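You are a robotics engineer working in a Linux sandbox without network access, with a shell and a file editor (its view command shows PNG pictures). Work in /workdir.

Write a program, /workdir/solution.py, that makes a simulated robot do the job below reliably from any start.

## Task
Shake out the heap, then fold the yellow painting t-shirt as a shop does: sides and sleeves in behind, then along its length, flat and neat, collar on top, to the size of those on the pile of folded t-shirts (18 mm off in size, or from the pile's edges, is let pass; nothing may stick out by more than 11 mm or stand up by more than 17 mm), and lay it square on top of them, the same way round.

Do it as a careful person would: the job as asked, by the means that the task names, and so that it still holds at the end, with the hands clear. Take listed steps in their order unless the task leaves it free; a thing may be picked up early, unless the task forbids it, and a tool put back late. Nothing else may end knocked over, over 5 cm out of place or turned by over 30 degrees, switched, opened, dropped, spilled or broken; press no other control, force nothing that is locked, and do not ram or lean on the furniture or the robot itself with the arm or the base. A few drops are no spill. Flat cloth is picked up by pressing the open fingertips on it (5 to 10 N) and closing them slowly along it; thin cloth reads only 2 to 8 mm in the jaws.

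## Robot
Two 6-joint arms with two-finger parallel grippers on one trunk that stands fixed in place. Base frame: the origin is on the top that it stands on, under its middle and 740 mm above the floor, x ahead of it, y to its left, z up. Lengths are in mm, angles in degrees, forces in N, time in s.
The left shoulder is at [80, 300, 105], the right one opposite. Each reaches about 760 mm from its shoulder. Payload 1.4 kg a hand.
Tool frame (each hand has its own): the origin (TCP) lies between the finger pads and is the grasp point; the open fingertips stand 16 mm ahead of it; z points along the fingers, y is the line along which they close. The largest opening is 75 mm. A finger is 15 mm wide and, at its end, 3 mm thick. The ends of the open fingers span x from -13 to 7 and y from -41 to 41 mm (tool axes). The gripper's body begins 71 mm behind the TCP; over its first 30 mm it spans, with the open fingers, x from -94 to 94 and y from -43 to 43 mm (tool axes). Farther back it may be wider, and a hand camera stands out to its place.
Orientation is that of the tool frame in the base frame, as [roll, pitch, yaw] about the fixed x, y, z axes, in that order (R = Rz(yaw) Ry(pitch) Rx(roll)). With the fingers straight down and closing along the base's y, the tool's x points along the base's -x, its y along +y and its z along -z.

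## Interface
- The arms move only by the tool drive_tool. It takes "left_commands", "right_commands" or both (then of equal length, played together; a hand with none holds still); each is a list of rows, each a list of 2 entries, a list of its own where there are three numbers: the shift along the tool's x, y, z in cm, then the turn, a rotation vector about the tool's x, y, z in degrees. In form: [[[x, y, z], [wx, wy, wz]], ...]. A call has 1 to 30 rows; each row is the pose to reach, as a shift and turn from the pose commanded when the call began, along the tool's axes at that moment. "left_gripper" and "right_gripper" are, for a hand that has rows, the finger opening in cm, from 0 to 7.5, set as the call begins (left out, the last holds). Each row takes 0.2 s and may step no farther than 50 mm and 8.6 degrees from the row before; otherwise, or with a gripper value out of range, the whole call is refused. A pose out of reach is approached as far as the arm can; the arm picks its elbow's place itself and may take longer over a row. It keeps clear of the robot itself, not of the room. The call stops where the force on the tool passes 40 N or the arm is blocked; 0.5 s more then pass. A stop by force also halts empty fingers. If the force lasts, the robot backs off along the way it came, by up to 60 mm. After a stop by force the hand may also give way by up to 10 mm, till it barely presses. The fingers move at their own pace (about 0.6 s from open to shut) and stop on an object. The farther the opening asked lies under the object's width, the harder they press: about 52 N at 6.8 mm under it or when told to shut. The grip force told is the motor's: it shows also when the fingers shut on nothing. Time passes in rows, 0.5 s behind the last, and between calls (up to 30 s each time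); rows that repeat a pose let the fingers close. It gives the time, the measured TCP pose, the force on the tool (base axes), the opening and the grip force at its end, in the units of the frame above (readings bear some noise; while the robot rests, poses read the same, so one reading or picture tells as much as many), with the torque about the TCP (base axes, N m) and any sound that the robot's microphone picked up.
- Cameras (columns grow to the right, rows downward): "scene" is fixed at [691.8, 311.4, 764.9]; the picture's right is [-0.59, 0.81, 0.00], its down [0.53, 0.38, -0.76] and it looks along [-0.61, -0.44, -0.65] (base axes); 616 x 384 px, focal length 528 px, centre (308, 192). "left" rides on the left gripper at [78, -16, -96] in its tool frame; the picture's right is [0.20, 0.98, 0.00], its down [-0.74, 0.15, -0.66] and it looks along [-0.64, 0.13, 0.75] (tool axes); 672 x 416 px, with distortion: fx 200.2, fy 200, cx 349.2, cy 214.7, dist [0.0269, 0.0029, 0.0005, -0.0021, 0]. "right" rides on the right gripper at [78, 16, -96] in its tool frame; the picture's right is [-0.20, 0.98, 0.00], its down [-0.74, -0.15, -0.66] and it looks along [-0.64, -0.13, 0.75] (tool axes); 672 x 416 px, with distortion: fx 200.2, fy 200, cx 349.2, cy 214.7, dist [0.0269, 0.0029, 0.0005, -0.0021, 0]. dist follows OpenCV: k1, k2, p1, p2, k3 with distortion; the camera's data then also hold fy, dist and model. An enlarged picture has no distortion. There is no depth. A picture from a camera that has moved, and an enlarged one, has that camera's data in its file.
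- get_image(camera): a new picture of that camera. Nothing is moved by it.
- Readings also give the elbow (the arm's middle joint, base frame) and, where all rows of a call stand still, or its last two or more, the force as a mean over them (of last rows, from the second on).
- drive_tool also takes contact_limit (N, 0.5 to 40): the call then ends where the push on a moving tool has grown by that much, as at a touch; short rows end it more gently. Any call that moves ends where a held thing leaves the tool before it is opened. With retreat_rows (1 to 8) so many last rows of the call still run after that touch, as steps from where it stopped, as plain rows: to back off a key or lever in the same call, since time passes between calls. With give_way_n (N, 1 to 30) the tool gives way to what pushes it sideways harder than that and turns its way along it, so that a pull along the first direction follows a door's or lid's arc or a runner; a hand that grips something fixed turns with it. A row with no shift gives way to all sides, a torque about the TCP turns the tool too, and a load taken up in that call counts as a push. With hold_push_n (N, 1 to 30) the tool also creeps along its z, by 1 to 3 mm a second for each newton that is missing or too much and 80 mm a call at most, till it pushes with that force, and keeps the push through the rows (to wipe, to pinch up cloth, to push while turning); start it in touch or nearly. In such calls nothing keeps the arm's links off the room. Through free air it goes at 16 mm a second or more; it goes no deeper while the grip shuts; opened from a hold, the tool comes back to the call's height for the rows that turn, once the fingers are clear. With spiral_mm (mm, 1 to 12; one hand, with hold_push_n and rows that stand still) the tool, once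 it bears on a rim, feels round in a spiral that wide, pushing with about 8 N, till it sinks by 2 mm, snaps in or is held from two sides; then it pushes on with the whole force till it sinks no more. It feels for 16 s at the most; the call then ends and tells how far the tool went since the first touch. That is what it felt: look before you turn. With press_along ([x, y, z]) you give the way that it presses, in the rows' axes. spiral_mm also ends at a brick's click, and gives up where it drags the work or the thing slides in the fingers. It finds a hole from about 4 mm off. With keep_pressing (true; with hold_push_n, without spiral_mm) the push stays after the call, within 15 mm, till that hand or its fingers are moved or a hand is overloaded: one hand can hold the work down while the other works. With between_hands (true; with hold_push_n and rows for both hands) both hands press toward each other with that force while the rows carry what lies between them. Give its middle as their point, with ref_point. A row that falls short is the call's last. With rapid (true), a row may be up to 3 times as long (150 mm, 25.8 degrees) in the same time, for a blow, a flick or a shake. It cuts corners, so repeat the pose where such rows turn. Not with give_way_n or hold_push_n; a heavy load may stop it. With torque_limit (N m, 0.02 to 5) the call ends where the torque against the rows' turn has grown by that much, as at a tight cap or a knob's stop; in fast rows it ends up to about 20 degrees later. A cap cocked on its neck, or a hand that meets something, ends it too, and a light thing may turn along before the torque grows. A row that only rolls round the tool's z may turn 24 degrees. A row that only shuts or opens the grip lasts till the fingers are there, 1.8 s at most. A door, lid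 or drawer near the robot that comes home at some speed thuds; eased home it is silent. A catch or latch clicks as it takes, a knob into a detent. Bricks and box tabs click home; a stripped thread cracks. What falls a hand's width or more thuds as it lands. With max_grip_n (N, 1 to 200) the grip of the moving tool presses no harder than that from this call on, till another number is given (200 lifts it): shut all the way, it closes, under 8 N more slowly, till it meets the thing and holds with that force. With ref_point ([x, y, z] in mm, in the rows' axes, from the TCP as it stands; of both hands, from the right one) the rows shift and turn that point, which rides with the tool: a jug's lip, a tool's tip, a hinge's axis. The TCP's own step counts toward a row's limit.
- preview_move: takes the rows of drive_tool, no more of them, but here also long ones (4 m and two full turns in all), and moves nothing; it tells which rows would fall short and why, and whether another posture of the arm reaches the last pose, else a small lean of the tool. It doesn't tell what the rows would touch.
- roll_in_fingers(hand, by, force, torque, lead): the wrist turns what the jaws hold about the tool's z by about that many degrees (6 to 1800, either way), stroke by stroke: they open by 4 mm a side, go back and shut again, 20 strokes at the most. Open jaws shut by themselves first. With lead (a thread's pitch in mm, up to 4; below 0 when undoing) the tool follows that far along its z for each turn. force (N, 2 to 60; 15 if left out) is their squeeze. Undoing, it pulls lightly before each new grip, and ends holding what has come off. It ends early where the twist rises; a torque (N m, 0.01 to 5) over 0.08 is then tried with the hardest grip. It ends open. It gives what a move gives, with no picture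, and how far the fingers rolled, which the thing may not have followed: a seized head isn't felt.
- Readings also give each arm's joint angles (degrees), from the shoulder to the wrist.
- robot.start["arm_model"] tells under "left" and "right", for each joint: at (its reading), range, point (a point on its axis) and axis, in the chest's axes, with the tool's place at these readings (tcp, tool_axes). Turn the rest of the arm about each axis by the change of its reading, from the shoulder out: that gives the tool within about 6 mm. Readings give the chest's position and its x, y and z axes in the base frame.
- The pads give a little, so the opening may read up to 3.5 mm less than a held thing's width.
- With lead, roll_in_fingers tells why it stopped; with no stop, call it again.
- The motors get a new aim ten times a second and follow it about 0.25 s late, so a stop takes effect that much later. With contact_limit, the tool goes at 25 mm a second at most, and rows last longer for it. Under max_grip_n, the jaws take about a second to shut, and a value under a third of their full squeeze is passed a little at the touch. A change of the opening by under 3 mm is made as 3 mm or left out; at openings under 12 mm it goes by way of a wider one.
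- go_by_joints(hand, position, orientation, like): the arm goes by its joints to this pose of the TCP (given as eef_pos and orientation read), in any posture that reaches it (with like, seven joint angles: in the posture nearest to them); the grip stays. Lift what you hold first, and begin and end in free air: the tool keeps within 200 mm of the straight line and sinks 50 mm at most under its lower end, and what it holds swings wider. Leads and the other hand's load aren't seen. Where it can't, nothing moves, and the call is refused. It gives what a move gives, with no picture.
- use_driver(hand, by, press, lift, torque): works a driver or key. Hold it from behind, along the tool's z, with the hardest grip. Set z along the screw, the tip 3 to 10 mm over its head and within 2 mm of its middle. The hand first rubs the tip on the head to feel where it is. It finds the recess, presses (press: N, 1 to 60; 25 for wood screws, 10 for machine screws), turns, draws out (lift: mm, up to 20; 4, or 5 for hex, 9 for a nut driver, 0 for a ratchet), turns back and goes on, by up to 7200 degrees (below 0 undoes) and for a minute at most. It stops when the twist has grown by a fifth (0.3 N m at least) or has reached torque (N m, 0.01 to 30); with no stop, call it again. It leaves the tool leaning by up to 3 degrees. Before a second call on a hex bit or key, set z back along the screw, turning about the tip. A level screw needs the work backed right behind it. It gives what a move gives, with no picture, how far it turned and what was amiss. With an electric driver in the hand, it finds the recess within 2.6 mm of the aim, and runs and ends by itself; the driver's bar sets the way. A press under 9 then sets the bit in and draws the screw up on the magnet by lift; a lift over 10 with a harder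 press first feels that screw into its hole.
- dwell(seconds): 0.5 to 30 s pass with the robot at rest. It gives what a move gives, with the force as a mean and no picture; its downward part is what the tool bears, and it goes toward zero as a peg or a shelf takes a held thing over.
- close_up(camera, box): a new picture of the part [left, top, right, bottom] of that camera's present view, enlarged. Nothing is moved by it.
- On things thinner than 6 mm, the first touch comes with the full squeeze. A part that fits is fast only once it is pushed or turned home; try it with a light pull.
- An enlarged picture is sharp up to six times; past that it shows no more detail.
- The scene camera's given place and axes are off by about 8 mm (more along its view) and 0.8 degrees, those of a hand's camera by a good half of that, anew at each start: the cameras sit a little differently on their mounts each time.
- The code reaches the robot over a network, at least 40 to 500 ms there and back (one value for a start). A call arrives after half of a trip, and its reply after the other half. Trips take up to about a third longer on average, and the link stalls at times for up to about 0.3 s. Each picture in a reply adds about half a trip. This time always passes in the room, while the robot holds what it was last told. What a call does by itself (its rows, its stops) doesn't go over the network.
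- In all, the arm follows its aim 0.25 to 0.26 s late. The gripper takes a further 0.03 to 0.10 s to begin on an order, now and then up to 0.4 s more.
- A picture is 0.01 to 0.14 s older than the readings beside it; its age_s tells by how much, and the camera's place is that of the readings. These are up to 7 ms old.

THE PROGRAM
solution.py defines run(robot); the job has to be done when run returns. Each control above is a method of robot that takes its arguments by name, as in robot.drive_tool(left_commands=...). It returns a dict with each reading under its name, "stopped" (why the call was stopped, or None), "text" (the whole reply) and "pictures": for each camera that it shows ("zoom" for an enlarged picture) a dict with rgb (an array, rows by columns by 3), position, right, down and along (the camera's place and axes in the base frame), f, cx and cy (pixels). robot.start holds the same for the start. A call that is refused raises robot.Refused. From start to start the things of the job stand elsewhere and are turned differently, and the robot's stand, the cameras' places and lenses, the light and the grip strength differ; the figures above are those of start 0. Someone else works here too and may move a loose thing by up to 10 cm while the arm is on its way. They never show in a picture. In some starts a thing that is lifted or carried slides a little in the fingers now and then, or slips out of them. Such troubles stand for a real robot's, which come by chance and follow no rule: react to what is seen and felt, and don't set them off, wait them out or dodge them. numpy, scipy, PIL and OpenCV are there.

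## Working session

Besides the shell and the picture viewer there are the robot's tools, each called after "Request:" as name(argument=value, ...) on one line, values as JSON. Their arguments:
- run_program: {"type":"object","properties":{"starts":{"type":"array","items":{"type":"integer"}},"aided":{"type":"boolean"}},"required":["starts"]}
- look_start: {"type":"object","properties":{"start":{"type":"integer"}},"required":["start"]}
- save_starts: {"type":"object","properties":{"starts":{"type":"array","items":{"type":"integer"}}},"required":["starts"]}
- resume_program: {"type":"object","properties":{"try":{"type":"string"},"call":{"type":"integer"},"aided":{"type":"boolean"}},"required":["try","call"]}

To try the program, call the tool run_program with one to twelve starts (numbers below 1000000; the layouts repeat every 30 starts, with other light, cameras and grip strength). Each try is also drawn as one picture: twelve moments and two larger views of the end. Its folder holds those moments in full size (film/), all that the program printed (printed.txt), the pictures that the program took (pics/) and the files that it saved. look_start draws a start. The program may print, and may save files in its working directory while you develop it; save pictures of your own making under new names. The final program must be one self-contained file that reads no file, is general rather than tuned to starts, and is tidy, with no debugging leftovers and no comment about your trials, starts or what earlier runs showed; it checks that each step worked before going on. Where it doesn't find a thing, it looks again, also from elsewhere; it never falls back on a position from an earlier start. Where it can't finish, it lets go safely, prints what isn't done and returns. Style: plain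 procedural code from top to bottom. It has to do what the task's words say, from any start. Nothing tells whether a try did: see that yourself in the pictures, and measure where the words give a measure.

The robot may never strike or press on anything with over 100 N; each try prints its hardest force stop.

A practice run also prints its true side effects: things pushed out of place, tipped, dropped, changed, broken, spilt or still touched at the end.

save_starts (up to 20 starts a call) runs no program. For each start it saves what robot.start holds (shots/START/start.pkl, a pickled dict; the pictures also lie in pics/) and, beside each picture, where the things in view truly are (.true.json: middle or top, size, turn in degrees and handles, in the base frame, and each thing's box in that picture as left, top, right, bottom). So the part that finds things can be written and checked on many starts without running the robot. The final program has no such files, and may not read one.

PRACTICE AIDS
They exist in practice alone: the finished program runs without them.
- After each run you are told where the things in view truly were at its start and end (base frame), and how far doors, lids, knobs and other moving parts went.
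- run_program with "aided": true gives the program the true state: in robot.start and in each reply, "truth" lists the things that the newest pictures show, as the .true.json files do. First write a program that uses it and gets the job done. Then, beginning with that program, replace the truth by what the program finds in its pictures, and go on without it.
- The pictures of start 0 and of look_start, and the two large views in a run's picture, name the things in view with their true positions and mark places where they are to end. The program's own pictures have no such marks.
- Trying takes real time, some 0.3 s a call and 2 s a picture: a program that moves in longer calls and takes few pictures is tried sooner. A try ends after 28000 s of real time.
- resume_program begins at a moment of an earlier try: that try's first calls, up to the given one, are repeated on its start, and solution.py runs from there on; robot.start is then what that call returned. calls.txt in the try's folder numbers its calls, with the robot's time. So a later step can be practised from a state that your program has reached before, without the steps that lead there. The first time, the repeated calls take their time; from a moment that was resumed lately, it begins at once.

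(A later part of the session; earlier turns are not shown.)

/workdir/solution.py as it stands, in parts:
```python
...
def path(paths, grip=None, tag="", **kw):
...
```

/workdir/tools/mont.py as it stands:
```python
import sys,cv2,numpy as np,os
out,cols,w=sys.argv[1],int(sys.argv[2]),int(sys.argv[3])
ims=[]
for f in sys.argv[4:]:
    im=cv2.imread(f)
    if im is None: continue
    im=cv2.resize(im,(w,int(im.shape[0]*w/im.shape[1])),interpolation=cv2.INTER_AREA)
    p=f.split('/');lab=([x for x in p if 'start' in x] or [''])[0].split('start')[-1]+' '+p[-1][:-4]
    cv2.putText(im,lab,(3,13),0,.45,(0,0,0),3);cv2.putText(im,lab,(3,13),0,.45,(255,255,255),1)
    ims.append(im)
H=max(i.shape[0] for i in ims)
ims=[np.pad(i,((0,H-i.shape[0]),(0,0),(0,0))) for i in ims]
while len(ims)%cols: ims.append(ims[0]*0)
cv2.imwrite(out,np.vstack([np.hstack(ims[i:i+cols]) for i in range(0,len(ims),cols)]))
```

```bash
cd /workdir; ls -la --time-style=full-iso runs/006*/{solution.py,log.txt}; cat runs/006_start20/log.txt; head -22 runs/006_start17/log.txt
```

```text
-rw-r--r-- 1 agent agent 2679 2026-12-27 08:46:33.181902514 +0000 runs/006_start11/log.txt
-rw-r--r-- 1 agent agent 6579 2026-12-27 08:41:23.337281726 +0000 runs/006_start11/solution.py
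-rw-r--r-- 1 agent agent 2627 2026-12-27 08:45:13.560942288 +0000 runs/006_start17/log.txt
-rw-r--r-- 1 agent agent 6579 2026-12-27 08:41:24.300622735 +0000 runs/006_start17/solution.py
-rw-r--r-- 1 agent agent 2864 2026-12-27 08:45:10.658512569 +0000 runs/006_start18/log.txt
-rw-r--r-- 1 agent agent 6579 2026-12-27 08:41:23.452698849 +0000 runs/006_start18/solution.py
-rw-r--r-- 1 agent agent 2648 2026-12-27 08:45:15.864942385 +0000 runs/006_start20/log.txt
-rw-r--r-- 1 agent agent 6579 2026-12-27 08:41:23.708535162 +0000 runs/006_start20/solution.py
start t=0.0/0 | l [398 298 131] tilt0 F[ 0 -1  0] o75.0 g0 | r [ 398 -298  131] tilt0 F[ 0  0 -1] o75.0 g0 
   T [[250, 142, 2], [268, 66, 1], [147, 44, 1], [318, 122, 3]] [192, -30, 2] 0.17 128.0
over t=1.8/1 | l [311 116 169] tilt15 F[0 1 0] o45.1 g0 
down t=3.5/4 | l [313 118  28] tilt0 F[0 1 1] o45.1 g0 
press t=5.0/11 | l [313 118  21] tilt0 F[0 0 8] o44.9 g0 
shut t=6.6/21 | l [313 115  21] tilt1 F[1 0 6] o6.9 g45 
   T [[250, 142, 2], [267, 66, 1], [147, 44, 1], [324, 118, 1]] [193, -31, 2] 0.16 120.0
lift t=7.7/27 | l [314 145  48] tilt1 F[-2  0 -1] o6.9 g44 
aside t=10.0/40 | l [329 191 100] tilt10 F[ 2 -1  0] o6.7 g44 
over t=12.4/52 | r [153  43 168] tilt15 F[-1 -4 -3] o45.1 g0 
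down t=14.1/63 | r [157  47  29] tilt0 F[-1 -1  2] o45.1 g0 
press t=15.6/75 | r [156  48  24] tilt1 F[0 1 6] o44.9 g0 
shut t=21.2/108 | r [156  49  22] tilt1 F[ 0 -1  3] o3.7 g9 
   T [[249, 155, 2], [269, 84, 2], [156, 51, 0], [344, 184, 76]] [275, 22, 2] 0.2 105.0
lift t=22.3/114 | r [155  17  50] tilt0 F[2 4 0] o3.0 g7 
up t=25.2/129 | l [329 120 298] tilt44 F[-2  2 -4] o6.7 g43 | r [ 279 -199  304] tilt45 F[-1  1 -2] o3.0 g7 
up t=27.5/141 | l [327 146 539] tilt97 F[ 1 -1  2] o6.7 g44 | r [ 331 -284  537] tilt96 F[ 0  2 -4] o3.5 g9 
   T [[288, 146, 286], [350, -152, 243], [350, -277, 542], [340, 132, 562]] [368, -40, 426] 0.15 585.0
shake t=29.8/157 | l [325 145 536] tilt97 F[ 0  0 -2] o6.7 g44 | r [ 330 -283  535] tilt96 F[-1  0 -3] o3.5 g8 
   T [[324, 172, 276], [354, -155, 240], [345, -268, 542], [339, 131, 560]] [370, -40, 422] 0.15 583.0
back t=31.8/172 | l [220 164 487] tilt85 F[ 1 -3 -2] o6.7 g44 | r [ 229 -294  486] tilt85 F[ 1  3 -4] o4.1 g13 
   T [[229, 168, 220], [243, -163, 197], [243, -282, 492], [234, 147, 506]] [258, -40, 385] 0.14 528.0
lay t=33.7/183 | l [266 168 338] tilt55 F[ 1 -8  1] o6.7 g44 | r [ 256 -315  329] tilt51 F[1 8 2] o4.1 g13 
lay t=36.8/201 | l [531 185  26] tilt24 F[ -4 -12   2] o6.9 g45 | r [ 528 -326   35] tilt21 F[-9 14 -1] o4.8 g16 
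   T [[313, 178, 2], [282, -161, 13], [541, -301, 20], [553, 162, 15]] [493, -48, 2] 0.54 38.0
open t=38.5/221 | l [521 230  18] tilt19 F[-3  1  0] o50.6 g0 | r [ 534 -367   35] tilt21 F[ 2 -1 -1] o50.4 g0 
off t=40.0/226 | l [531 190 146] tilt39 F[-2  0 -2] o50.6 g0 | r [ 528 -331  150] tilt40 F[4 0 2] o50.4 g0 
view t=43.2/228 | l [345  18 378] tilt43 F[ 3 -1  4] o75.0 g0 | r [ 252 -481  229] tilt35 F[-1  2 -3] o75.0 g0 
   T [[542, 113, -738], [715, -54, -738], [741, -275, -723], [443, -150, -739]] [528, -214, -717] 0.63 -699.0
view t=44.8/231 | l [338  58 364] tilt39 F[ 3 -1  4] o75.0 g0 | r [ 251 -434  242] tilt29 F[-2  0 -2] o75.0 g0 
start t=0.0/0 | l [399 298 123] tilt0 F[-1  0  0] o75.0 g0 | r [ 399 -299  131] tilt0 F[0 0 0] o75.0 g0 
   T [[220, -2, 2], [202, 74, 1], [323, 96, 1], [152, 18, 3]] [278, 170, 2] 0.17 127.0
over t=1.6/1 | l [313  93 169] tilt15 F[-1  1 -1] o45.0 g0 
down t=3.2/3 | l [319  98  29] tilt0 F[ 3 -2  1] o45.0 g0 
press t=4.7/8 | l [318  97  20] tilt1 F[ 3 -1  7] o44.9 g0 
shut t=7.7/21 | l [317  95  19] tilt1 F[0 0 9] o3.8 g52 
   T [[220, -2, 2], [202, 74, 1], [324, 103, 1], [152, 18, 3]] [278, 170, 2] 0.17 126.0
lift t=8.8/25 | l [318 126  44] tilt0 F[ 2 -1 -2] o3.8 g52 
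aside t=10.4/32 | l [332 192 100] tilt10 F[-2 -1 -2] o3.7 g52 
over t=12.8/41 | r [159  25 167] tilt15 F[-2 -4 -3] o45.0 g0 
down t=14.5/50 | r [159  25  30] tilt0 F[0 1 2] o45.0 g0 
press t=15.9/57 | r [158  24  24] tilt0 F[2 1 7] o45.0 g0 
shut t=22.5/100 | r [155  26  24] tilt1 F[0 1 8] o8.6 g15 
   T [[218, -1, 2], [205, 77, 1], [340, 194, 84], [157, 11, 0]] [264, 201, 1] 0.19 110.0
lift t=23.6/107 | r [158  -3  49] tilt0 F[ 0  1 -1] o8.2 g12 
up t=26.2/123 | l [327 118 300] tilt45 F[ 1 -1 -1] o3.7 g52 | r [ 281 -200  302] tilt45 F[-1  0 -3] o8.2 g12 
up t=28.6/138 | l [328 143 540] tilt97 F[ 0 -5  3] o3.8 g51 | r [ 330 -281  537] tilt96 F[-2  5 -3] o8.4 g14 
   T [[384, -264, 278], [330, 19, 261], [345, 130, 537], [364, -277, 524]] [337, -98, 401] 0.14 560.0
shake t=30.9/155 | l [321 148 537] tilt97 F[ 1 -1 -1] o3.8 g52 | r [ 330 -274  534] tilt96 F[ 0  1 -4] o8.3 g12 
   T [[356, -279, 275], [347, 39, 241], [339, 136, 535], [365, -270, 522]] [353, -93, 393] 0.12 557.0
back t=32.6/167 | l [224 154 490] tilt86 F[ 2 -6 -1] o3.7 g52 | r [ 220 -297  481] tilt84 F[1 4 0] o8.6 g14 
   T [[257, -259, 216], [246, 41, 202], [240, 139, 484], [249, -288, 463]] [238, -94, 352] 0.12 501.0
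```

```bash
cd /workdir; ls runs/006_start17/pics/*.png | tr '\n' ' '; python3 tools/mont.py view/a.png 3 500 $(ls runs/006_start20/pics/*scene.png | sed -n 2,4p) $(ls runs/006_start17/pics/*.png | sed -n '4,9p') $(ls runs/006_start11/pics/*.png | sed -n '6,9p' | grep -v zoom)
```

```text
runs/006_start17/pics/000_left.png runs/006_start17/pics/000_right.png runs/006_start17/pics/000_scene.png runs/006_start17/pics/018_scene.png runs/006_start17/pics/020_scene.png runs/006_start17/pics/025_scene.png runs/006_start17/pics/030_left.png runs/006_start17/pics/031_zoom.png runs/006_start17/pics/033_right.png runs/006_start17/pics/034_scene.png 
```

View /workdir/view/a.png

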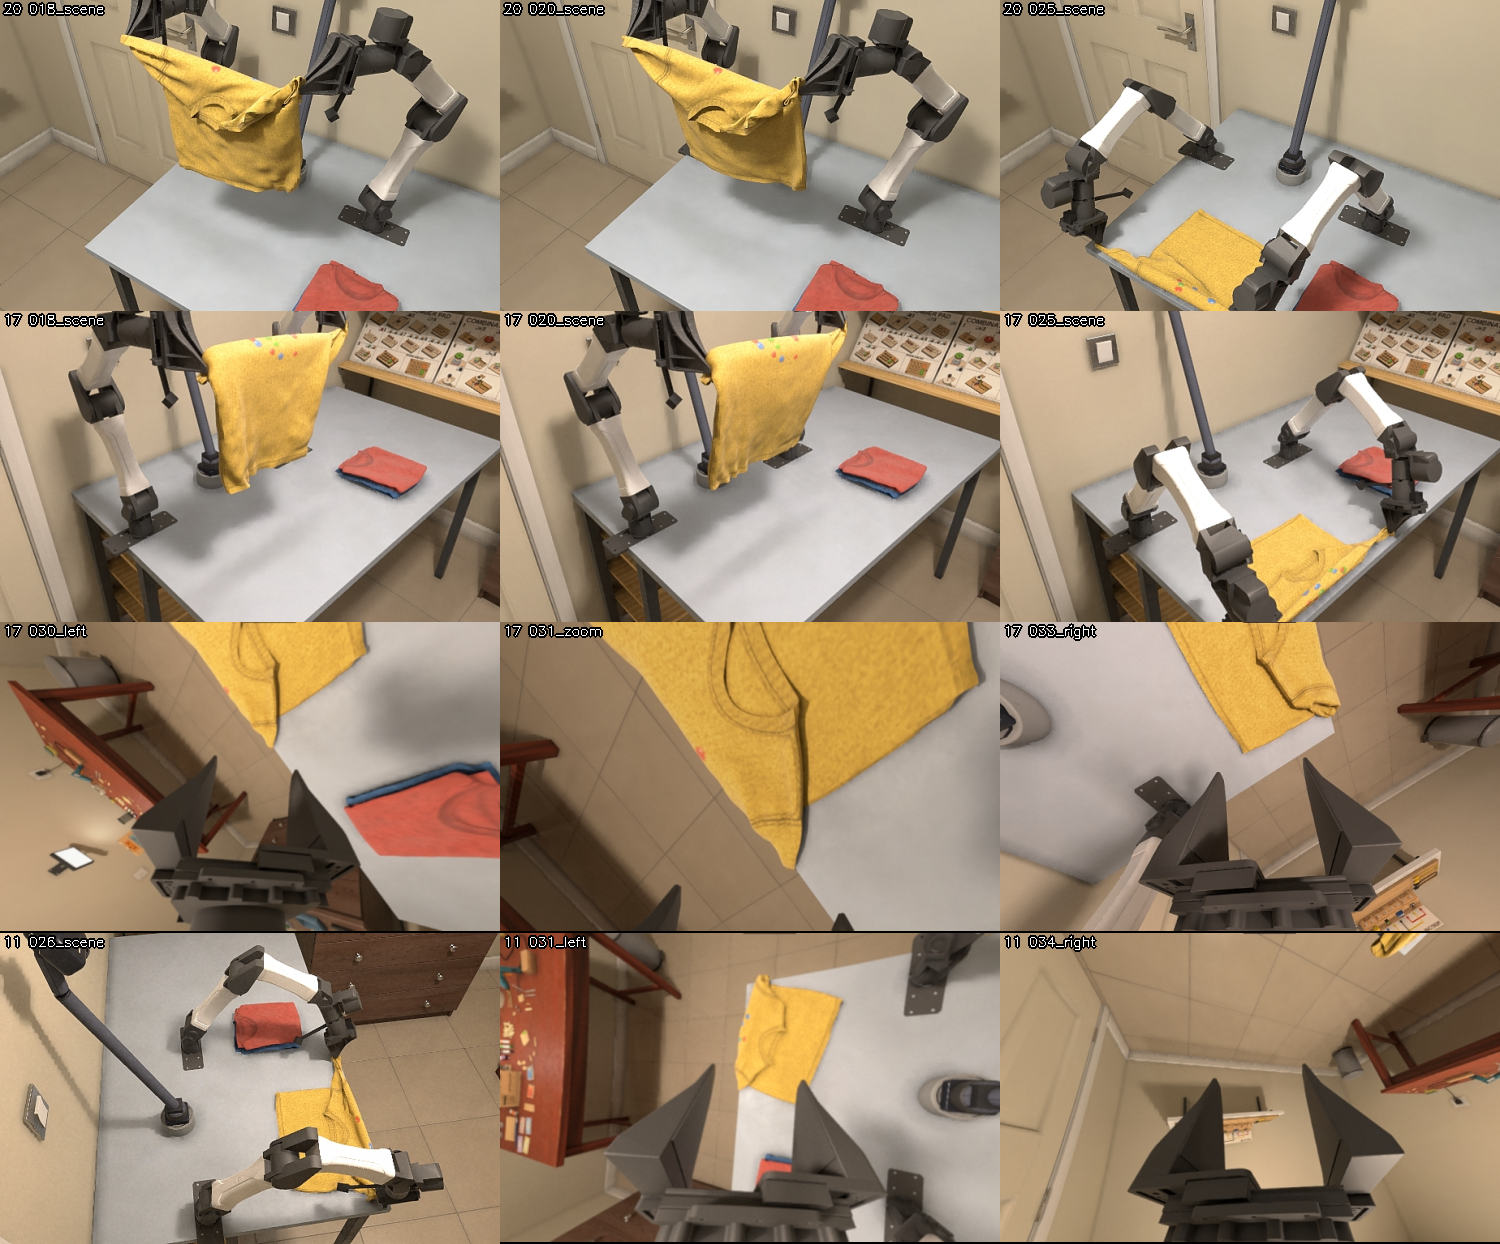

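```bash
cd /workdir; cat > tools/lib1.py <<'E'
import time
import numpy as np
import cv2
from scipy.spatial.transform import Rotation as Rot

HANDS = ("left", "right")
JOINTS = [0, 1, 3, 4, 5, 6]
S = {}


def log(*a):
    with open("log.txt", "a") as f:
        print(*a, file=f)


def turn(axis, angle):
    k = np.array([[0, -axis[2], axis[1]], [axis[2], 0, -axis[0]], [-axis[1], axis[0], 0]])
    return np.eye(3) + np.sin(angle) * k + (1 - np.cos(angle)) * k @ k


def rotvec(R):
    return Rot.from_matrix(R).as_rotvec()


def fk(h, q):
    m = S["arm"][h]
    R, t, axes, points = np.eye(3), np.zeros(3), [], []
    for k in range(6):
        axes.append(R @ m["axis"][k])
        points.append(R @ m["point"][k] + t)
        Q = turn(m["axis"][k], np.radians(q[k] - m["at"][k]))
        t = t + R @ (m["point"][k] - Q @ m["point"][k])
        R = R @ Q
    return R @ m["tcp"] + t, R @ m["tool"], np.array(axes), np.array(points)


def ik(h, p, R, margin=3):
    m = S["arm"][h]
    q = m["at"].copy()
    q[0] += m["axis"][0][2] * base_az(h, p)
    for _ in range(60):
        p1, R1, axes, points = fk(h, q)
        e = np.r_[p - p1, 200 * rotvec(R @ R1.T)]
        if np.abs(e).max() < 0.3:
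            break
        J = np.vstack([np.cross(axes, p1 - points).T, 200 * axes.T])
        dq = np.degrees(np.linalg.solve(J.T @ J + 100 * np.eye(6), J.T @ e))
        q1 = np.clip(q + dq * min(1, 25 / np.abs(dq).max()), m["range"][:, 0] + margin, m["range"][:, 1] - margin)
        if np.abs(q1 - q).max() < 0.01:
            break
        q = q1
    return q, np.abs(e).max()


def base_az(h, p):
    b = S["arm"][h]["point"][0]
    return np.degrees(np.arctan2(p[1] - b[1], p[0] - b[0]))


def ori(az, tilt, roll=0):
    return Rot.from_euler("ZYZ", [az + 180, 180 + tilt, roll], degrees=True).as_matrix()


def pose(h):
    r = S["last"]
    return np.array(r[h + "_eef_pos"], float), Rot.from_euler("xyz", r[h + "_orientation"], degrees=True).as_matrix()


def joints(h):
    return np.array(S["last"][h + "_joint angles"], float)[JOINTS]


def show(tag=""):
    r = S["last"]
    s = "%s t=%.1f/%.0f" % (tag, r["clock"], time.time() - S["t0"])
    for h in HANDS:
        p, R = pose(h)
        if np.abs(p - S.get("p" + h, 0)).max() > .8 or abs(r[h + "_opening"] - S.get("o" + h, 0)) > .8:
            s += " | %s %s e%s/%.0f tilt%.0f F%s o%.1f g%.0f" % (h[0], p.round().astype(int), (S["cmd"][h][0] - p).round().astype(int), np.degrees(np.linalg.norm(rotvec(S["cmd"][h][1].T @ R))), np.degrees(np.arccos(-R[2, 2])), np.round(r[h + "_ft_force"]).astype(int), r[h + "_opening"], r[h + "_finger_force"])
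        S["p" + h], S["o" + h] = p, r[h + "_opening"]
    log(s, "STOP " + str(r["stopped"]) if r["stopped"] else "")
    extra = [l for l in r["text"].splitlines() if not l.startswith(("left_", "right_", "left joints", "right joints", "clock", "chest", "truth"))]
    if extra:
        log("     ", " ".join(extra)[:300])


def drive(paths, grip=None, tag="", **options):
    n = max(len(v) for v in paths.values())
    paths = {h: list(v) + [v[-1]] * (n - len(v)) for h, v in paths.items()}
    for first in range(0, n, 30):
        args = {}
        for h, poses in paths.items():
            p0, R0 = S["cmd"][h]
            args[h + "_commands"] = [[(R0.T @ (p - p0) / 10).tolist(), np.degrees(rotvec(R0.T @ R)).tolist()] for p, R in poses[first:first + 30]]
            g = grip.get(h) if isinstance(grip, dict) else grip
            if g is not None:
                args[h + "_gripper"] = g / 10
        S["last"] = S["robot"].drive_tool(**args, **options)
        for h, poses in paths.items():
            S["cmd"][h] = poses[first:first + 30][-1]
        show(tag)
        if S["last"]["stopped"] or "hold_push_n" in options:
            for h in paths:
                S["cmd"][h] = pose(h)
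        if S["last"]["stopped"]:
            break
    return S["last"]


def rows_needed(poses, step, swing):
    return max(max(np.linalg.norm(b[0] - a[0]) / step, np.degrees(np.linalg.norm(rotvec(a[1].T @ b[1]))) / swing) for a, b in zip(poses, poses[1:])) * (len(poses) - 1)


def follow(curves, step=40, swing=8, hold=0, **options):
    n = int(np.ceil(max(1e-3, *[rows_needed([c(s) for s in np.linspace(0, 1, 25)], step, swing) for c in curves.values()])))
    return drive({h: [c(min(1, k / n)) for k in range(1, n + 1 + hold)] for h, c in curves.items()}, **options)


def line(a, b):
    w = rotvec(a[1].T @ b[1])
    return lambda s: (a[0] + s * (np.asarray(b[0], float) - a[0]), a[1] @ Rot.from_rotvec(s * w).as_matrix())


def move(goals, **options):
    return follow({h: line(S["cmd"][h], g) for h, g in goals.items()}, **options)


def joint_line(h, q1):
    start, q0 = S["cmd"][h], joints(h)
    p0, R0 = fk(h, q0)[:2]
    dp, w = start[0] - p0, rotvec(R0.T @ start[1])

    def curve(s):
        p, R = fk(h, q0 + s * (np.asarray(q1) - q0))[:2]
        return p + (1 - s) * dp, R @ Rot.from_rotvec((1 - s) * w).as_matrix()
    return curve


def swing_to(goals, step=70, swing=16, **options):
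    curves = {h: joint_line(h, ik(h, *g)[0] if len(g) == 2 else g) for h, g in goals.items()}
    return follow(curves, step=step, swing=swing, rapid=True, **options)


def still(hands, n=1, **options):
    return drive({h: [S["cmd"][h]] * n for h in hands}, **options)


def truth(r=None, name="yellow"):
    t = (r or S["last"]).get("truth")
    t = [x for x in t or [] if name in x["name"]]
    return t[0] if t else None


def tr():
    t = truth()
    if t is None:
        return None
    log("   T", np.int32(t["own_corners"]).tolist(), np.int32(t["neck"]).tolist(), t["lies_open"], t["top_z"])
    return np.array(t["own_corners"])


def begin(robot):
    S.update(robot=robot, last=robot.start, t0=time.time(), arm={})
    chest = np.array([0, 0, round(robot.start["chest position"][2])])
    for h in HANDS:
        m = robot.start["arm_model"][h]
        axis = np.array(m["axis"], float)[JOINTS]
        S["arm"][h] = dict(at=np.array(m["at"], float)[JOINTS], range=np.array(m["range"], float)[JOINTS],
                           axis=axis / np.linalg.norm(axis, axis=1)[:, None], point=np.array(m["point"], float)[JOINTS] + chest,
                           tcp=np.array(m["tcp"], float) + chest, tool=Rot.from_matrix(np.array(m["tool_axes"]).T).as_matrix())
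    S["cmd"] = {h: pose(h) for h in HANDS}


def start_no():
    import os
    return int(os.getcwd().split("start")[-1].split("_")[0])
E
cat tools/lib1.py - > solution.py <<'E'

def run(robot):
    import pickle
    begin(robot)
    rec = []
    def shot(h):
        r = robot.get_image(camera=h)
        rec.append(dict(cam=h, pic=r["pictures"][h], q=joints(h) if h != "scene" else None, pose=pose(h) if h != "scene" else None, truth=r.get("truth")))
    for h in HANDS:
        shot(h)
    park = {h: (np.array([200, s * 520, 260.]), ori(s * 57, 40)) for h, s in zip(HANDS, (1, -1))}
    swing_to(park, tag="park")
    shot("scene")
    for h, s in zip(HANDS, (1, -1)):
        shot(h)
        for p, tilt, roll in [([330, 0, 220], 25, 0), ([330, 0, 220], 25, 50), ([330, 0, 220], 25, 105), ([330, 0, 350], 48, 105), ([330, 0, 350], 48, 50), ([330, 0, 350], 48, -50), ([330, 0, 350], 48, -105), ([330, 0, 220], 25, -105),
                              ([450, -100, 200], 40, -90), ([450, -100, 200], 40, 0), ([450, -100, 200], 40, 90), ([330, 280, 150], 10, 90), ([330, 280, 150], 10, 0), ([330, 280, 150], 10, -90), ([250, 250, 150], 5, 0), ([330, 200, 420], 70, 0), ([330, 0, 220], 25, 0)]:
            p = np.array(p, float) * [1, s, 1]
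            swing_to({h: (p, ori(base_az(h, p), tilt, roll * s))}, hold=1, tag="go")
            shot(h)
        swing_to({h: park[h]}, tag="park")
    pickle.dump((robot.start["arm_model"], rec), open("rec.pkl", "wb"))
E
python3 - <<'E'
import sys,pickle;sys.path.insert(0,'/workdir/tools')
import lib1,lib0,numpy as np
print(np.abs(lib1.ori(30,20,40)-lib0.ori(30,20,40)).max())
E
```

```text
1.9308506698929304
```

```bash
cd /workdir; sed -i 's/\[az + 180, 180 + tilt, roll\]/[az, 180 - tilt, roll]/' tools/lib1.py solution.py; python3 - <<'E'
import sys,pickle;sys.path.insert(0,'/workdir/tools')
import lib1,lib0,numpy as np
print(np.abs(lib1.ori(30,20,40)-lib0.ori(30,20,40)).max())
E
```

```text
5.551115123125783e-16
```

Request:
run_program(starts=[0,1,2,3,5,11,17,20], aided=true)

```text
start 0: the program ran to its end; ended at 102 s after 76 calls; force stops 0; side effects: none; picture: runs/007_start0/film.png
truly, at the start (base frame, mm): yellow painting t-shirt middle [245.0, 61.0, 35.0], its own corners (two of the hem, then the upper outer ends) [[250.0, 142.0, 2.0], [268.0, 66.0, 1.0], [147.0, 44.0, 1.0], [318.0, 122.0, 3.0]], the middle of its top edge [192.0, -30.0, 2.0], 17% lying open; folded red t-shirt middle [357.0, 412.0, 31.0], turned 97.0 degrees; folded blue t-shirt middle [345.0, 401.0, 10.0], turned 95.0 degrees
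truly, at the end (base frame, mm): yellow painting t-shirt middle [245.0, 61.0, 35.0], its own corners (two of the hem, then the upper outer ends) [[250.0, 142.0, 2.0], [268.0, 66.0, 1.0], [147.0, 44.0, 1.0], [318.0, 122.0, 3.0]], the middle of its top edge [192.0, -30.0, 2.0], 17% lying open

start 1: the program ran to its end; ended at 82 s after 76 calls; force stops 0; side effects: none; picture: runs/007_start1/film.png
truly, at the start (base frame, mm): yellow painting t-shirt middle [225.0, 79.0, 35.0], its own corners (two of the hem, then the upper outer ends) [[220.0, -2.0, 2.0], [202.0, 74.0, 1.0], [323.0, 96.0, 1.0], [152.0, 18.0, 3.0]], the middle of its top edge [278.0, 170.0, 2.0], 17% lying open; folded red t-shirt middle [322.0, 417.0, 31.0], turned 98.0 degrees; folded blue t-shirt middle [310.0, 406.0, 10.0], turned 95.0 degrees
truly, at the end (base frame, mm): yellow painting t-shirt middle [225.0, 79.0, 35.0], its own corners (two of the hem, then the upper outer ends) [[220.0, -2.0, 2.0], [202.0, 74.0, 1.0], [323.0, 96.0, 1.0], [152.0, 18.0, 3.0]], the middle of its top edge [278.0, 170.0, 2.0], 17% lying open; folded red t-shirt middle [322.0, 417.0, 31.0], turned 98.0 degrees

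start 2: the program ran to its end; ended at 76 s after 76 calls; force stops 0; side effects: none; picture: runs/007_start2/film.png
truly, at the start (base frame, mm): yellow painting t-shirt middle [245.0, 61.0, 35.0], its own corners (two of the hem, then the upper outer ends) [[250.0, 142.0, 2.0], [268.0, 66.0, 1.0], [147.0, 44.0, 1.0], [318.0, 122.0, 3.0]], the middle of its top edge [192.0, -30.0, 2.0], 17% lying open; folded red t-shirt middle [346.0, 387.0, 31.0], turned 86.0 degrees; folded blue t-shirt middle [337.0, 388.0, 10.0], turned 83.0 degrees
truly, at the end (base frame, mm): yellow painting t-shirt middle [245.0, 61.0, 35.0], its own corners (two of the hem, then the upper outer ends) [[250.0, 142.0, 2.0], [268.0, 66.0, 1.0], [147.0, 44.0, 1.0], [318.0, 122.0, 3.0]], the middle of its top edge [192.0, -30.0, 2.0], 17% lying open; folded red t-shirt middle [346.0, 387.0, 31.0], turned 86.0 degrees; folded blue t-shirt middle [337.0, 388.0, 10.0], turned 83.0 degrees

start 3: the program ran to its end; ended at 99 s after 76 calls; force stops 0; side effects: none; picture: runs/007_start3/film.png
truly, at the start (base frame, mm): yellow painting t-shirt middle [225.0, 79.0, 35.0], its own corners (two of the hem, then the upper outer ends) [[220.0, -2.0, 2.0], [202.0, 74.0, 1.0], [323.0, 96.0, 1.0], [152.0, 18.0, 3.0]], the middle of its top edge [278.0, 170.0, 2.0], 17% lying open; folded red t-shirt middle [324.0, 383.0, 31.0], turned 83.0 degrees; folded blue t-shirt middle [315.0, 387.0, 10.0], turned 80.0 degrees
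truly, at the end (base frame, mm): yellow painting t-shirt middle [225.0, 79.0, 35.0], its own corners (two of the hem, then the upper outer ends) [[220.0, -2.0, 2.0], [202.0, 74.0, 1.0], [323.0, 96.0, 1.0], [152.0, 18.0, 3.0]], the middle of its top edge [278.0, 170.0, 2.0], 17% lying open; folded red t-shirt middle [324.0, 383.0, 31.0], turned 83.0 degrees; folded blue t-shirt middle [315.0, 387.0, 10.0], turned 80.0 degrees

start 5: the program ran to its end; ended at 96 s after 76 calls; force stops 0; side effects: none; picture: runs/007_start5/film.png
truly, at the start (base frame, mm): yellow painting t-shirt middle [225.0, 79.0, 35.0], its own corners (two of the hem, then the upper outer ends) [[220.0, -2.0, 2.0], [202.0, 74.0, 1.0], [323.0, 96.0, 1.0], [152.0, 18.0, 3.0]], the middle of its top edge [278.0, 170.0, 2.0], 17% lying open; folded red t-shirt middle [380.0, 424.0, 31.0], turned 89.0 degrees; folded blue t-shirt middle [371.0, 422.0, 10.0], turned 86.0 degrees
truly, at the end (base frame, mm): yellow painting t-shirt middle [225.0, 79.0, 35.0], its own corners (two of the hem, then the upper outer ends) [[220.0, -2.0, 2.0], [202.0, 74.0, 1.0], [323.0, 96.0, 1.0], [152.0, 18.0, 3.0]], the middle of its top edge [278.0, 170.0, 2.0], 17% lying open; folded red t-shirt middle [380.0, 424.0, 31.0], turned 89.0 degrees

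start 11: the program ran to its end; ended at 101 s after 76 calls; force stops 0; side effects: none; picture: runs/007_start11/film.png
truly, at the start (base frame, mm): yellow painting t-shirt middle [225.0, 79.0, 35.0], its own corners (two of the hem, then the upper outer ends) [[220.0, -2.0, 2.0], [202.0, 74.0, 1.0], [323.0, 96.0, 1.0], [152.0, 18.0, 3.0]], the middle of its top edge [278.0, 170.0, 2.0], 17% lying open; folded red t-shirt middle [336.0, 338.0, 31.0], turned 88.0 degrees; folded blue t-shirt middle [327.0, 337.0, 10.0], turned 86.0 degrees
truly, at the end (base frame, mm): yellow painting t-shirt middle [225.0, 79.0, 35.0], its own corners (two of the hem, then the upper outer ends) [[220.0, -2.0, 2.0], [202.0, 74.0, 1.0], [323.0, 96.0, 1.0], [152.0, 18.0, 3.0]], the middle of its top edge [278.0, 170.0, 2.0], 17% lying open; folded red t-shirt middle [336.0, 338.0, 31.0], turned 88.0 degrees; folded blue t-shirt middle [327.0, 337.0, 10.0], turned 86.0 degrees

start 17: the program ran to its end; ended at 80 s after 76 calls; force stops 0; side effects: none; picture: runs/007_start17/film.png
truly, at the start (base frame, mm): yellow painting t-shirt middle [225.0, 79.0, 35.0], its own corners (two of the hem, then the upper outer ends) [[220.0, -2.0, 2.0], [202.0, 74.0, 1.0], [323.0, 96.0, 1.0], [152.0, 18.0, 3.0]], the middle of its top edge [278.0, 170.0, 2.0], 17% lying open; folded red t-shirt middle [357.0, 429.0, 31.0], turned 94.0 degrees; folded blue t-shirt middle [345.0, 421.0, 10.0], turned 92.0 degrees
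truly, at the end (base frame, mm): yellow painting t-shirt middle [225.0, 79.0, 35.0], its own corners (two of the hem, then the upper outer ends) [[220.0, -2.0, 2.0], [202.0, 74.0, 1.0], [323.0, 96.0, 1.0], [152.0, 18.0, 3.0]], the middle of its top edge [278.0, 170.0, 2.0], 17% lying open; folded red t-shirt middle [357.0, 429.0, 31.0], turned 94.0 degrees; folded blue t-shirt middle [345.0, 421.0, 10.0], turned 92.0 degrees

start 20: the program ran to its end; ended at 83 s after 76 calls; force stops 0; side effects: none; picture: runs/007_start20/film.png
truly, at the start (base frame, mm): yellow painting t-shirt middle [245.0, 61.0, 35.0], its own corners (two of the hem, then the upper outer ends) [[250.0, 142.0, 2.0], [268.0, 66.0, 1.0], [147.0, 44.0, 1.0], [318.0, 122.0, 3.0]], the middle of its top edge [192.0, -30.0, 2.0], 17% lying open; folded red t-shirt middle [378.0, 331.0, 31.0], turned 86.0 degrees; folded blue t-shirt middle [368.0, 331.0, 10.0], turned 84.0 degrees
truly, at the end (base frame, mm): yellow painting t-shirt middle [245.0, 61.0, 35.0], its own corners (two of the hem, then the upper outer ends) [[250.0, 142.0, 2.0], [268.0, 66.0, 1.0], [147.0, 44.0, 1.0], [318.0, 122.0, 3.0]], the middle of its top edge [192.0, -30.0, 2.0], 17% lying open; folded red t-shirt middle [378.0, 331.0, 31.0], turned 86.0 degrees; folded blue t-shirt middle [368.0, 331.0, 10.0], turned 84.0 degrees
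```

```bash
cd /workdir; ls -la --time-style=full-iso runs/007*/{solution.py,log.txt} | cut -c30-; head -24 runs/007_start20/log.txt;  python3 tools/mont.py view/a.png 5 336 $(ls runs/007_start20/pics/*left.png | sed -n 2,21p)
```

```text
 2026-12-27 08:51:07.269085127 +0000 runs/007_start0/log.txt
 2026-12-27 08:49:33.178702908 +0000 runs/007_start0/solution.py
 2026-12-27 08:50:59.860956894 +0000 runs/007_start1/log.txt
 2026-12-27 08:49:34.391080415 +0000 runs/007_start1/solution.py
 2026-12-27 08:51:20.408957761 +0000 runs/007_start11/log.txt
 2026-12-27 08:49:49.438377578 +0000 runs/007_start11/solution.py
 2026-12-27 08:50:57.433182771 +0000 runs/007_start17/log.txt
 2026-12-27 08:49:34.284202159 +0000 runs/007_start17/solution.py
 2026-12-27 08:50:54.492956668 +0000 runs/007_start2/log.txt
 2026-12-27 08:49:34.881626596 +0000 runs/007_start2/solution.py
 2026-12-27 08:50:58.389503525 +0000 runs/007_start20/log.txt
 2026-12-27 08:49:34.162797262 +0000 runs/007_start20/solution.py
 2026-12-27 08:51:17.960957657 +0000 runs/007_start3/log.txt
 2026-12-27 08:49:49.313093488 +0000 runs/007_start3/solution.py
 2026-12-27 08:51:03.508957048 +0000 runs/007_start5/log.txt
 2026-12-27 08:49:33.984173924 +0000 runs/007_start5/solution.py
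park t=2.3/3 | l [198 520 258] e[2 0 2]/1 tilt40 F[1 1 3] o75.0 g0 | r [ 199 -521  259] e[1 1 1]/0 tilt40 F[ 0  1 -2] o75.0 g0 
go t=5.9/7 | l [331   0 223] e[-1  0 -3]/0 tilt25 F[-1  2 -2] o75.0 g0 
go t=7.8/9 | l [330   0 219] e[0 0 1]/0 tilt25 F[ 1 -2  2] o75.0 g0 
go t=9.7/11 | l [329  -1 220] e[1 1 0]/0 tilt25 F[-1  2 -1] o75.0 g0 
go t=11.2/13 | l [328  -1 350] e[2 1 0]/0 tilt48 F[-2  2 -3] o75.0 g0 
go t=13.2/15 | l [329   0 351] e[ 1  0 -1]/0 tilt48 F[ 1 -1  2] o75.0 g0 
go t=15.7/17 
go t=17.6/19 | l [329   0 348] e[0 0 2]/0 tilt48 F[ 1 -2  3] o75.0 g0 
go t=19.1/21 | l [330   1 222] e[ 0 -1 -2]/0 tilt25 F[-2  2 -1] o75.0 g0 
go t=20.8/23 | l [ 450 -100  199] e[0 0 1]/0 tilt40 F[-2  2  0] o75.0 g0 
go t=23.3/25 | l [ 449 -101  200] e[0 1 0]/0 tilt41 F[-3  3  0] o75.0 g0 
go t=25.6/27 | l [ 450 -100  199] e[0 0 1]/0 tilt40 F[ 2 -2  2] o75.0 g0 
go t=28.1/29 | l [328 279 150] e[2 1 0]/0 tilt10 F[-4  0 -2] o75.0 g0 
go t=30.4/32 | l [330 280 150] e[0 0 0]/0 tilt10 F[-2  0 -1] o75.0 g0 
go t=32.8/34 
go t=35.3/37 | l [249 250 150] e[1 0 0]/1 tilt5 F[ 1 -1  1] o75.0 g0 
go t=37.5/39 | l [328 198 418] e[2 2 2]/0 tilt70 F[ 0  2 -3] o75.0 g0 
go t=39.6/42 | l [333  -2 221] e[-3  2 -1]/0 tilt25 F[-3  3 -3] o75.0 g0 
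park t=42.7/44 | l [200 522 261] e[ 0 -2 -1]/0 tilt40 F[ 1  0 -1] o75.0 g0 
go t=46.0/47 | r [329   1 217] e[ 1 -1  3]/0 tilt25 F[-2 -3 -2] o75.0 g0 
go t=47.9/49 | r [330   1 219] e[ 0 -1  1]/0 tilt25 F[2 1 0] o75.0 g0 
go t=49.9/51 
go t=51.4/53 | r [332   0 349] e[-2  0  1]/0 tilt48 F[ 0  0 -1] o75.0 g0 
go t=53.3/55 | r [330   0 351] e[-1  0 -1]/0 tilt48 F[-2 -2 -3] o75.0 g0 
```

View /workdir/view/a.png

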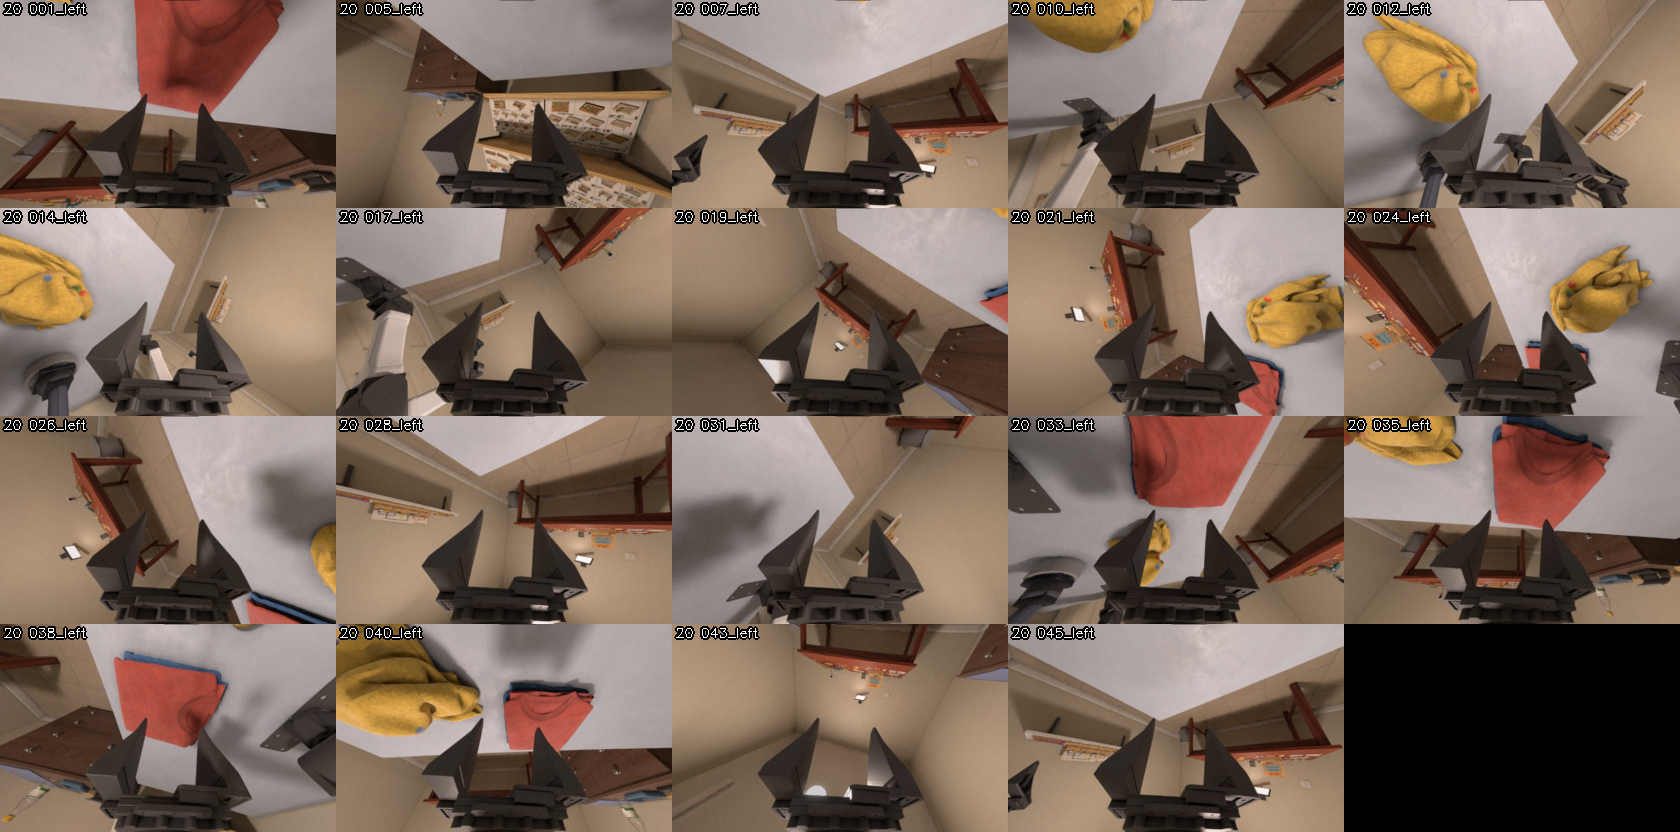

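```bash
cd /workdir; cat > tools/manh.py <<'E'
import sys;sys.path.insert(0,'/workdir/tools')
import numpy as np,cv2,pickle
from scipy.spatial.transform import Rotation as Rot
import lib1
from lib1 import *
def axes_of(pic): 
    return Rot.from_matrix(np.array([pic['right'],pic['down'],pic['along']]).T).as_matrix()
def rays(pic,uv):
    K=np.array([[pic['f'],0,pic['cx']],[0,pic.get('fy',pic['f']),pic['cy']],[0,0,1]])
    xy=cv2.undistortPoints(np.asarray(uv,float).reshape(-1,1,2)+.5,K,np.asarray(pic.get('dist',np.zeros(5)),float)).reshape(-1,2)
    d=np.c_[xy,np.ones(len(xy))]
    return d/np.linalg.norm(d,axis=1)[:,None]
GM=np.zeros((416,672),'u1');cv2.fillPoly(GM,[np.array([(275,170),(300,170),(312,315),(385,315),(392,175),(415,175),(530,290),(530,416),(135,416),(135,295)])],1)
def segs(pic,hand=True):
    g=cv2.cvtColor(pic['rgb'],cv2.COLOR_RGB2GRAY)
    g=(255*(g/255.)**.6).astype('u1')
    L=cv2.createLineSegmentDetector(cv2.LSD_REFINE_STD,0.8,0.8,1.2).detect(g)[0].reshape(-1,4)
    ln=np.hypot(L[:,0]-L[:,2],L[:,1]-L[:,3]);mid=((L[:,:2]+L[:,2:])/2).astype(int).clip(0,[g.shape[1]-1,g.shape[0]-1])
    ok=ln>18
    if hand: ok&=GM[mid[:,1],mid[:,0]]==0
    L=L[ok];a=rays(pic,L[:,:2]);b=rays(pic,L[:,2:]);n=np.cross(a,b);s=np.linalg.norm(n,axis=1)
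    return n/s[:,None],s,L
def manhattan(pic,hand=True,yaw=0):
    n,s,L=segs(pic,hand);A=axes_of(pic);n=n@A.T
    G=np.radians(np.stack(np.meshgrid(*[np.arange(-8,8.1,1.)]*3),-1).reshape(-1,3))
    Rs=Rot.from_rotvec(G).as_matrix()
    r=np.abs(np.einsum('gij,nj->gni',Rs,n)).min(2)
    sc=(np.minimum(s,.5)*np.exp(-(r/np.radians(1))**2)).sum(1)
    R=Rs[np.argmax(sc)]
    for it in range(15):
        m=n@R.T;k=np.abs(m).argmin(1);r=m[np.arange(len(m)),k]
        sig=np.radians(.12)+.0012/s
        w=1/sig**2/(1+(r/sig/(2 if it>4 else 4))**2)**2
        J=np.cross(m,np.eye(3)[k]);H=J.T@(J*w[:,None])+np.eye(3)/np.radians(5)**2
        R=Rot.from_rotvec(-np.linalg.solve(H,J.T@(w*r))).as_matrix()@R
    return R,H
class Fake:
    def __init__(s,n): s.start=pickle.load(open(f'/workdir/shots/{n}/start.pkl','rb'))
if __name__=='__main__':
  np.set_printoptions(precision=1,suppress=True,linewidth=200)
  allr={}
  for st in [20,0,1,2,3,5,11,17]:
    am,rec=pickle.load(open(f'/workdir/runs/007_start{st}/rec.pkl','rb'));begin(Fake(st))
    for r in rec:
        R,H=manhattan(r['pic'],r['cam']!='scene');r['w']=rotvec(R);r['H']=H
        if r['cam']=='scene': print(st,'scene',np.degrees(r['w']),np.degrees(np.sqrt(np.diag(np.linalg.inv(H)))));continue
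        p,T,ax,pt=fk(r['cam'],r['q']);r['ax']=ax;r['pt']=pt;r['T']=T;r['p']=p
        if st==20 and r['cam']=='left': print(r['cam'],r['q'].round(),'fkerr',p-r['pose'][0],'w',np.degrees(r['w']),'tool',np.degrees(T.T@r['w']),'sd',np.degrees(np.sqrt(np.diag(np.linalg.inv(H)))))
    allr[st]=[{k:v for k,v in r.items() if k!='pic'} for r in rec]
  pickle.dump(allr,open('/workdir/view/manh.pkl','wb'))
E
python3 tools/manh.py
```

```text
left [ 0. 25. 73. 82. 90.  0.] fkerr [-0.   0.  -0.2] w [ 1.9 -1.7 -1.3] tool [-1.9 -1.7  1.3] sd [0.2 0.2 0.3]
20 scene [ 0.3 -0.2 -0.8] [0.3 0.2 0.3]
left [-58. -23.  98.  65.  90.  -0.] fkerr [-0.1 -0.1  0.4] w [1.6 0.3 0.2] tool [-0.9 -1.2  0.6] sd [0.2 0.1 0.3]
left [48. 21. 58. 76. 90. -0.] fkerr [-0.1 -0.2  0.3] w [ 0.5 -2.7 -0.4] tool [-1.9 -1.5  1.4] sd [0.2 0.1 0.2]
left [ 53.  16.  66.  72.  92. -45.] fkerr [-0.1 -0.  -0.3] w [ 0.5 -2.9 -0.1] tool [-2.6  0.7  1.2] sd [0.2 0.1 0.3]
left [ 56.   7.  82.  67.  93. -98.] fkerr [ 0.1  0.4 -0.3] w [ 0.5 -3.4  0. ] tool [-1.2  3.   1.2] sd [0.4 0.1 0.2]
left [ 57.  -3.  74.  61.  96. -99.] fkerr [-0.2  0.3  0.1] w [ 0.2 -2.8  0.7] tool [-1.2  2.4  1.2] sd [0.4 0.2 0.2]
left [ 55.   8.  55.  69.  95. -46.] fkerr [ 0.1 -0.3 -0.6] w [ 0.4 -2.7  0.6] tool [-2.4  0.5  1.3] sd [0.2 0.1 0.3]
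left [42.  8. 55. 70. 85. 46.] fkerr [0.2 0.3 0.1] w [ 0.6 -2.6  0.1] tool [-0.  -2.1  1.6] sd [0.2 0.2 0.2]
left [39. -3. 75. 60. 84. 99.] fkerr [ 0.1 -0.1 -0. ] w [ 0.2 -2.9  0.2] tool [ 2.2 -1.2  1.6] sd [0.2 0.3 0.2]
left [40.  6. 82. 66. 87. 98.] fkerr [-0.2 -0.2 -0.2] w [ 0.3 -2.6 -0.3] tool [ 1.9 -1.3  1.2] sd [0.1 0.4 0.2]
left [40. 32. 59. 49. 86. 86.] fkerr [-0.2  0.   0.7] w [ 0.6 -2.7 -0. ] tool [ 1.4 -1.8  1.5] sd [0.1 0.3 0.2]
left [46. 52. 18. 70. 90.  0.] fkerr [ 0.4  0.  -0.3] w [ 0.9 -2.4  0.3] tool [-2.  -1.   1.3] sd [0.1 0.1 0.3]
left [ 51.  32.  59.  49.  93. -86.] fkerr [0.3 0.2 0.2] w [ 0.9 -3.1  0.6] tool [-1.5  2.5  1.4] sd [0.3 0.2 0.2]
left [ 15.  -9. 108.  71.  92. -79.] fkerr [-0.3 -0.1 -0.5] w [ 1.9 -2.6 -0.8] tool [-2.5  1.9  1.1] sd [0.2 0.4 0.2]
left [ 4.  0. 98. 72. 90.  0.] fkerr [-0.3  0.3 -0.4] w [ 2.2 -1.8 -0.5] tool [-2.2 -1.6  0.9] sd [0.2 0.2 0.3]
left [ -6.  -8. 108.  71.  88.  80.] fkerr [-0.3  0.4 -0.4] w [ 1.8 -2.1 -1. ] tool [ 1.9 -1.8  1.3] sd [0.2 0.2 0.2]
left [ 14. -12. 109.  78.  90.   0.] fkerr [-0.1  0.1 -0.2] w [ 2.  -0.8  4.7] tool [-2.6 -0.3 -4.5] sd [0.3 0.2 0.3]
left [ 21. -23.  77.  57.  90.   0.] fkerr [-0.  -0.2  0.2] w [ 0.4 -2.   0.5] tool [-0.9 -1.7  0.9] sd [0.2 0.3 0.5]
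left [48. 21. 58. 76. 90.  0.] fkerr [-0.3 -0.2  0. ] w [ 0.6 -2.7 -0.5] tool [-2.  -1.4  1.5] sd [0.2 0.1 0.2]
0 scene [ 0.2 -0.7 -0.1] [0.4 0.3 0.2]
1 scene [0.5 0.1 0.8] [0.3 0.2 0.2]
2 scene [-2.2  5.   1.9] [0.2 0.6 0.3]
3 scene [-0.8  1.  -1.2] [0.4 0.3 0.2]
5 scene [0.3 0.1 1.1] [0.4 0.2 0.2]
11 scene [-0.1  0.1 -0.8] [0.3 0.3 0.2]
17 scene [ 1.  -0.  -0.1] [0.2 0.2 0.2]
```

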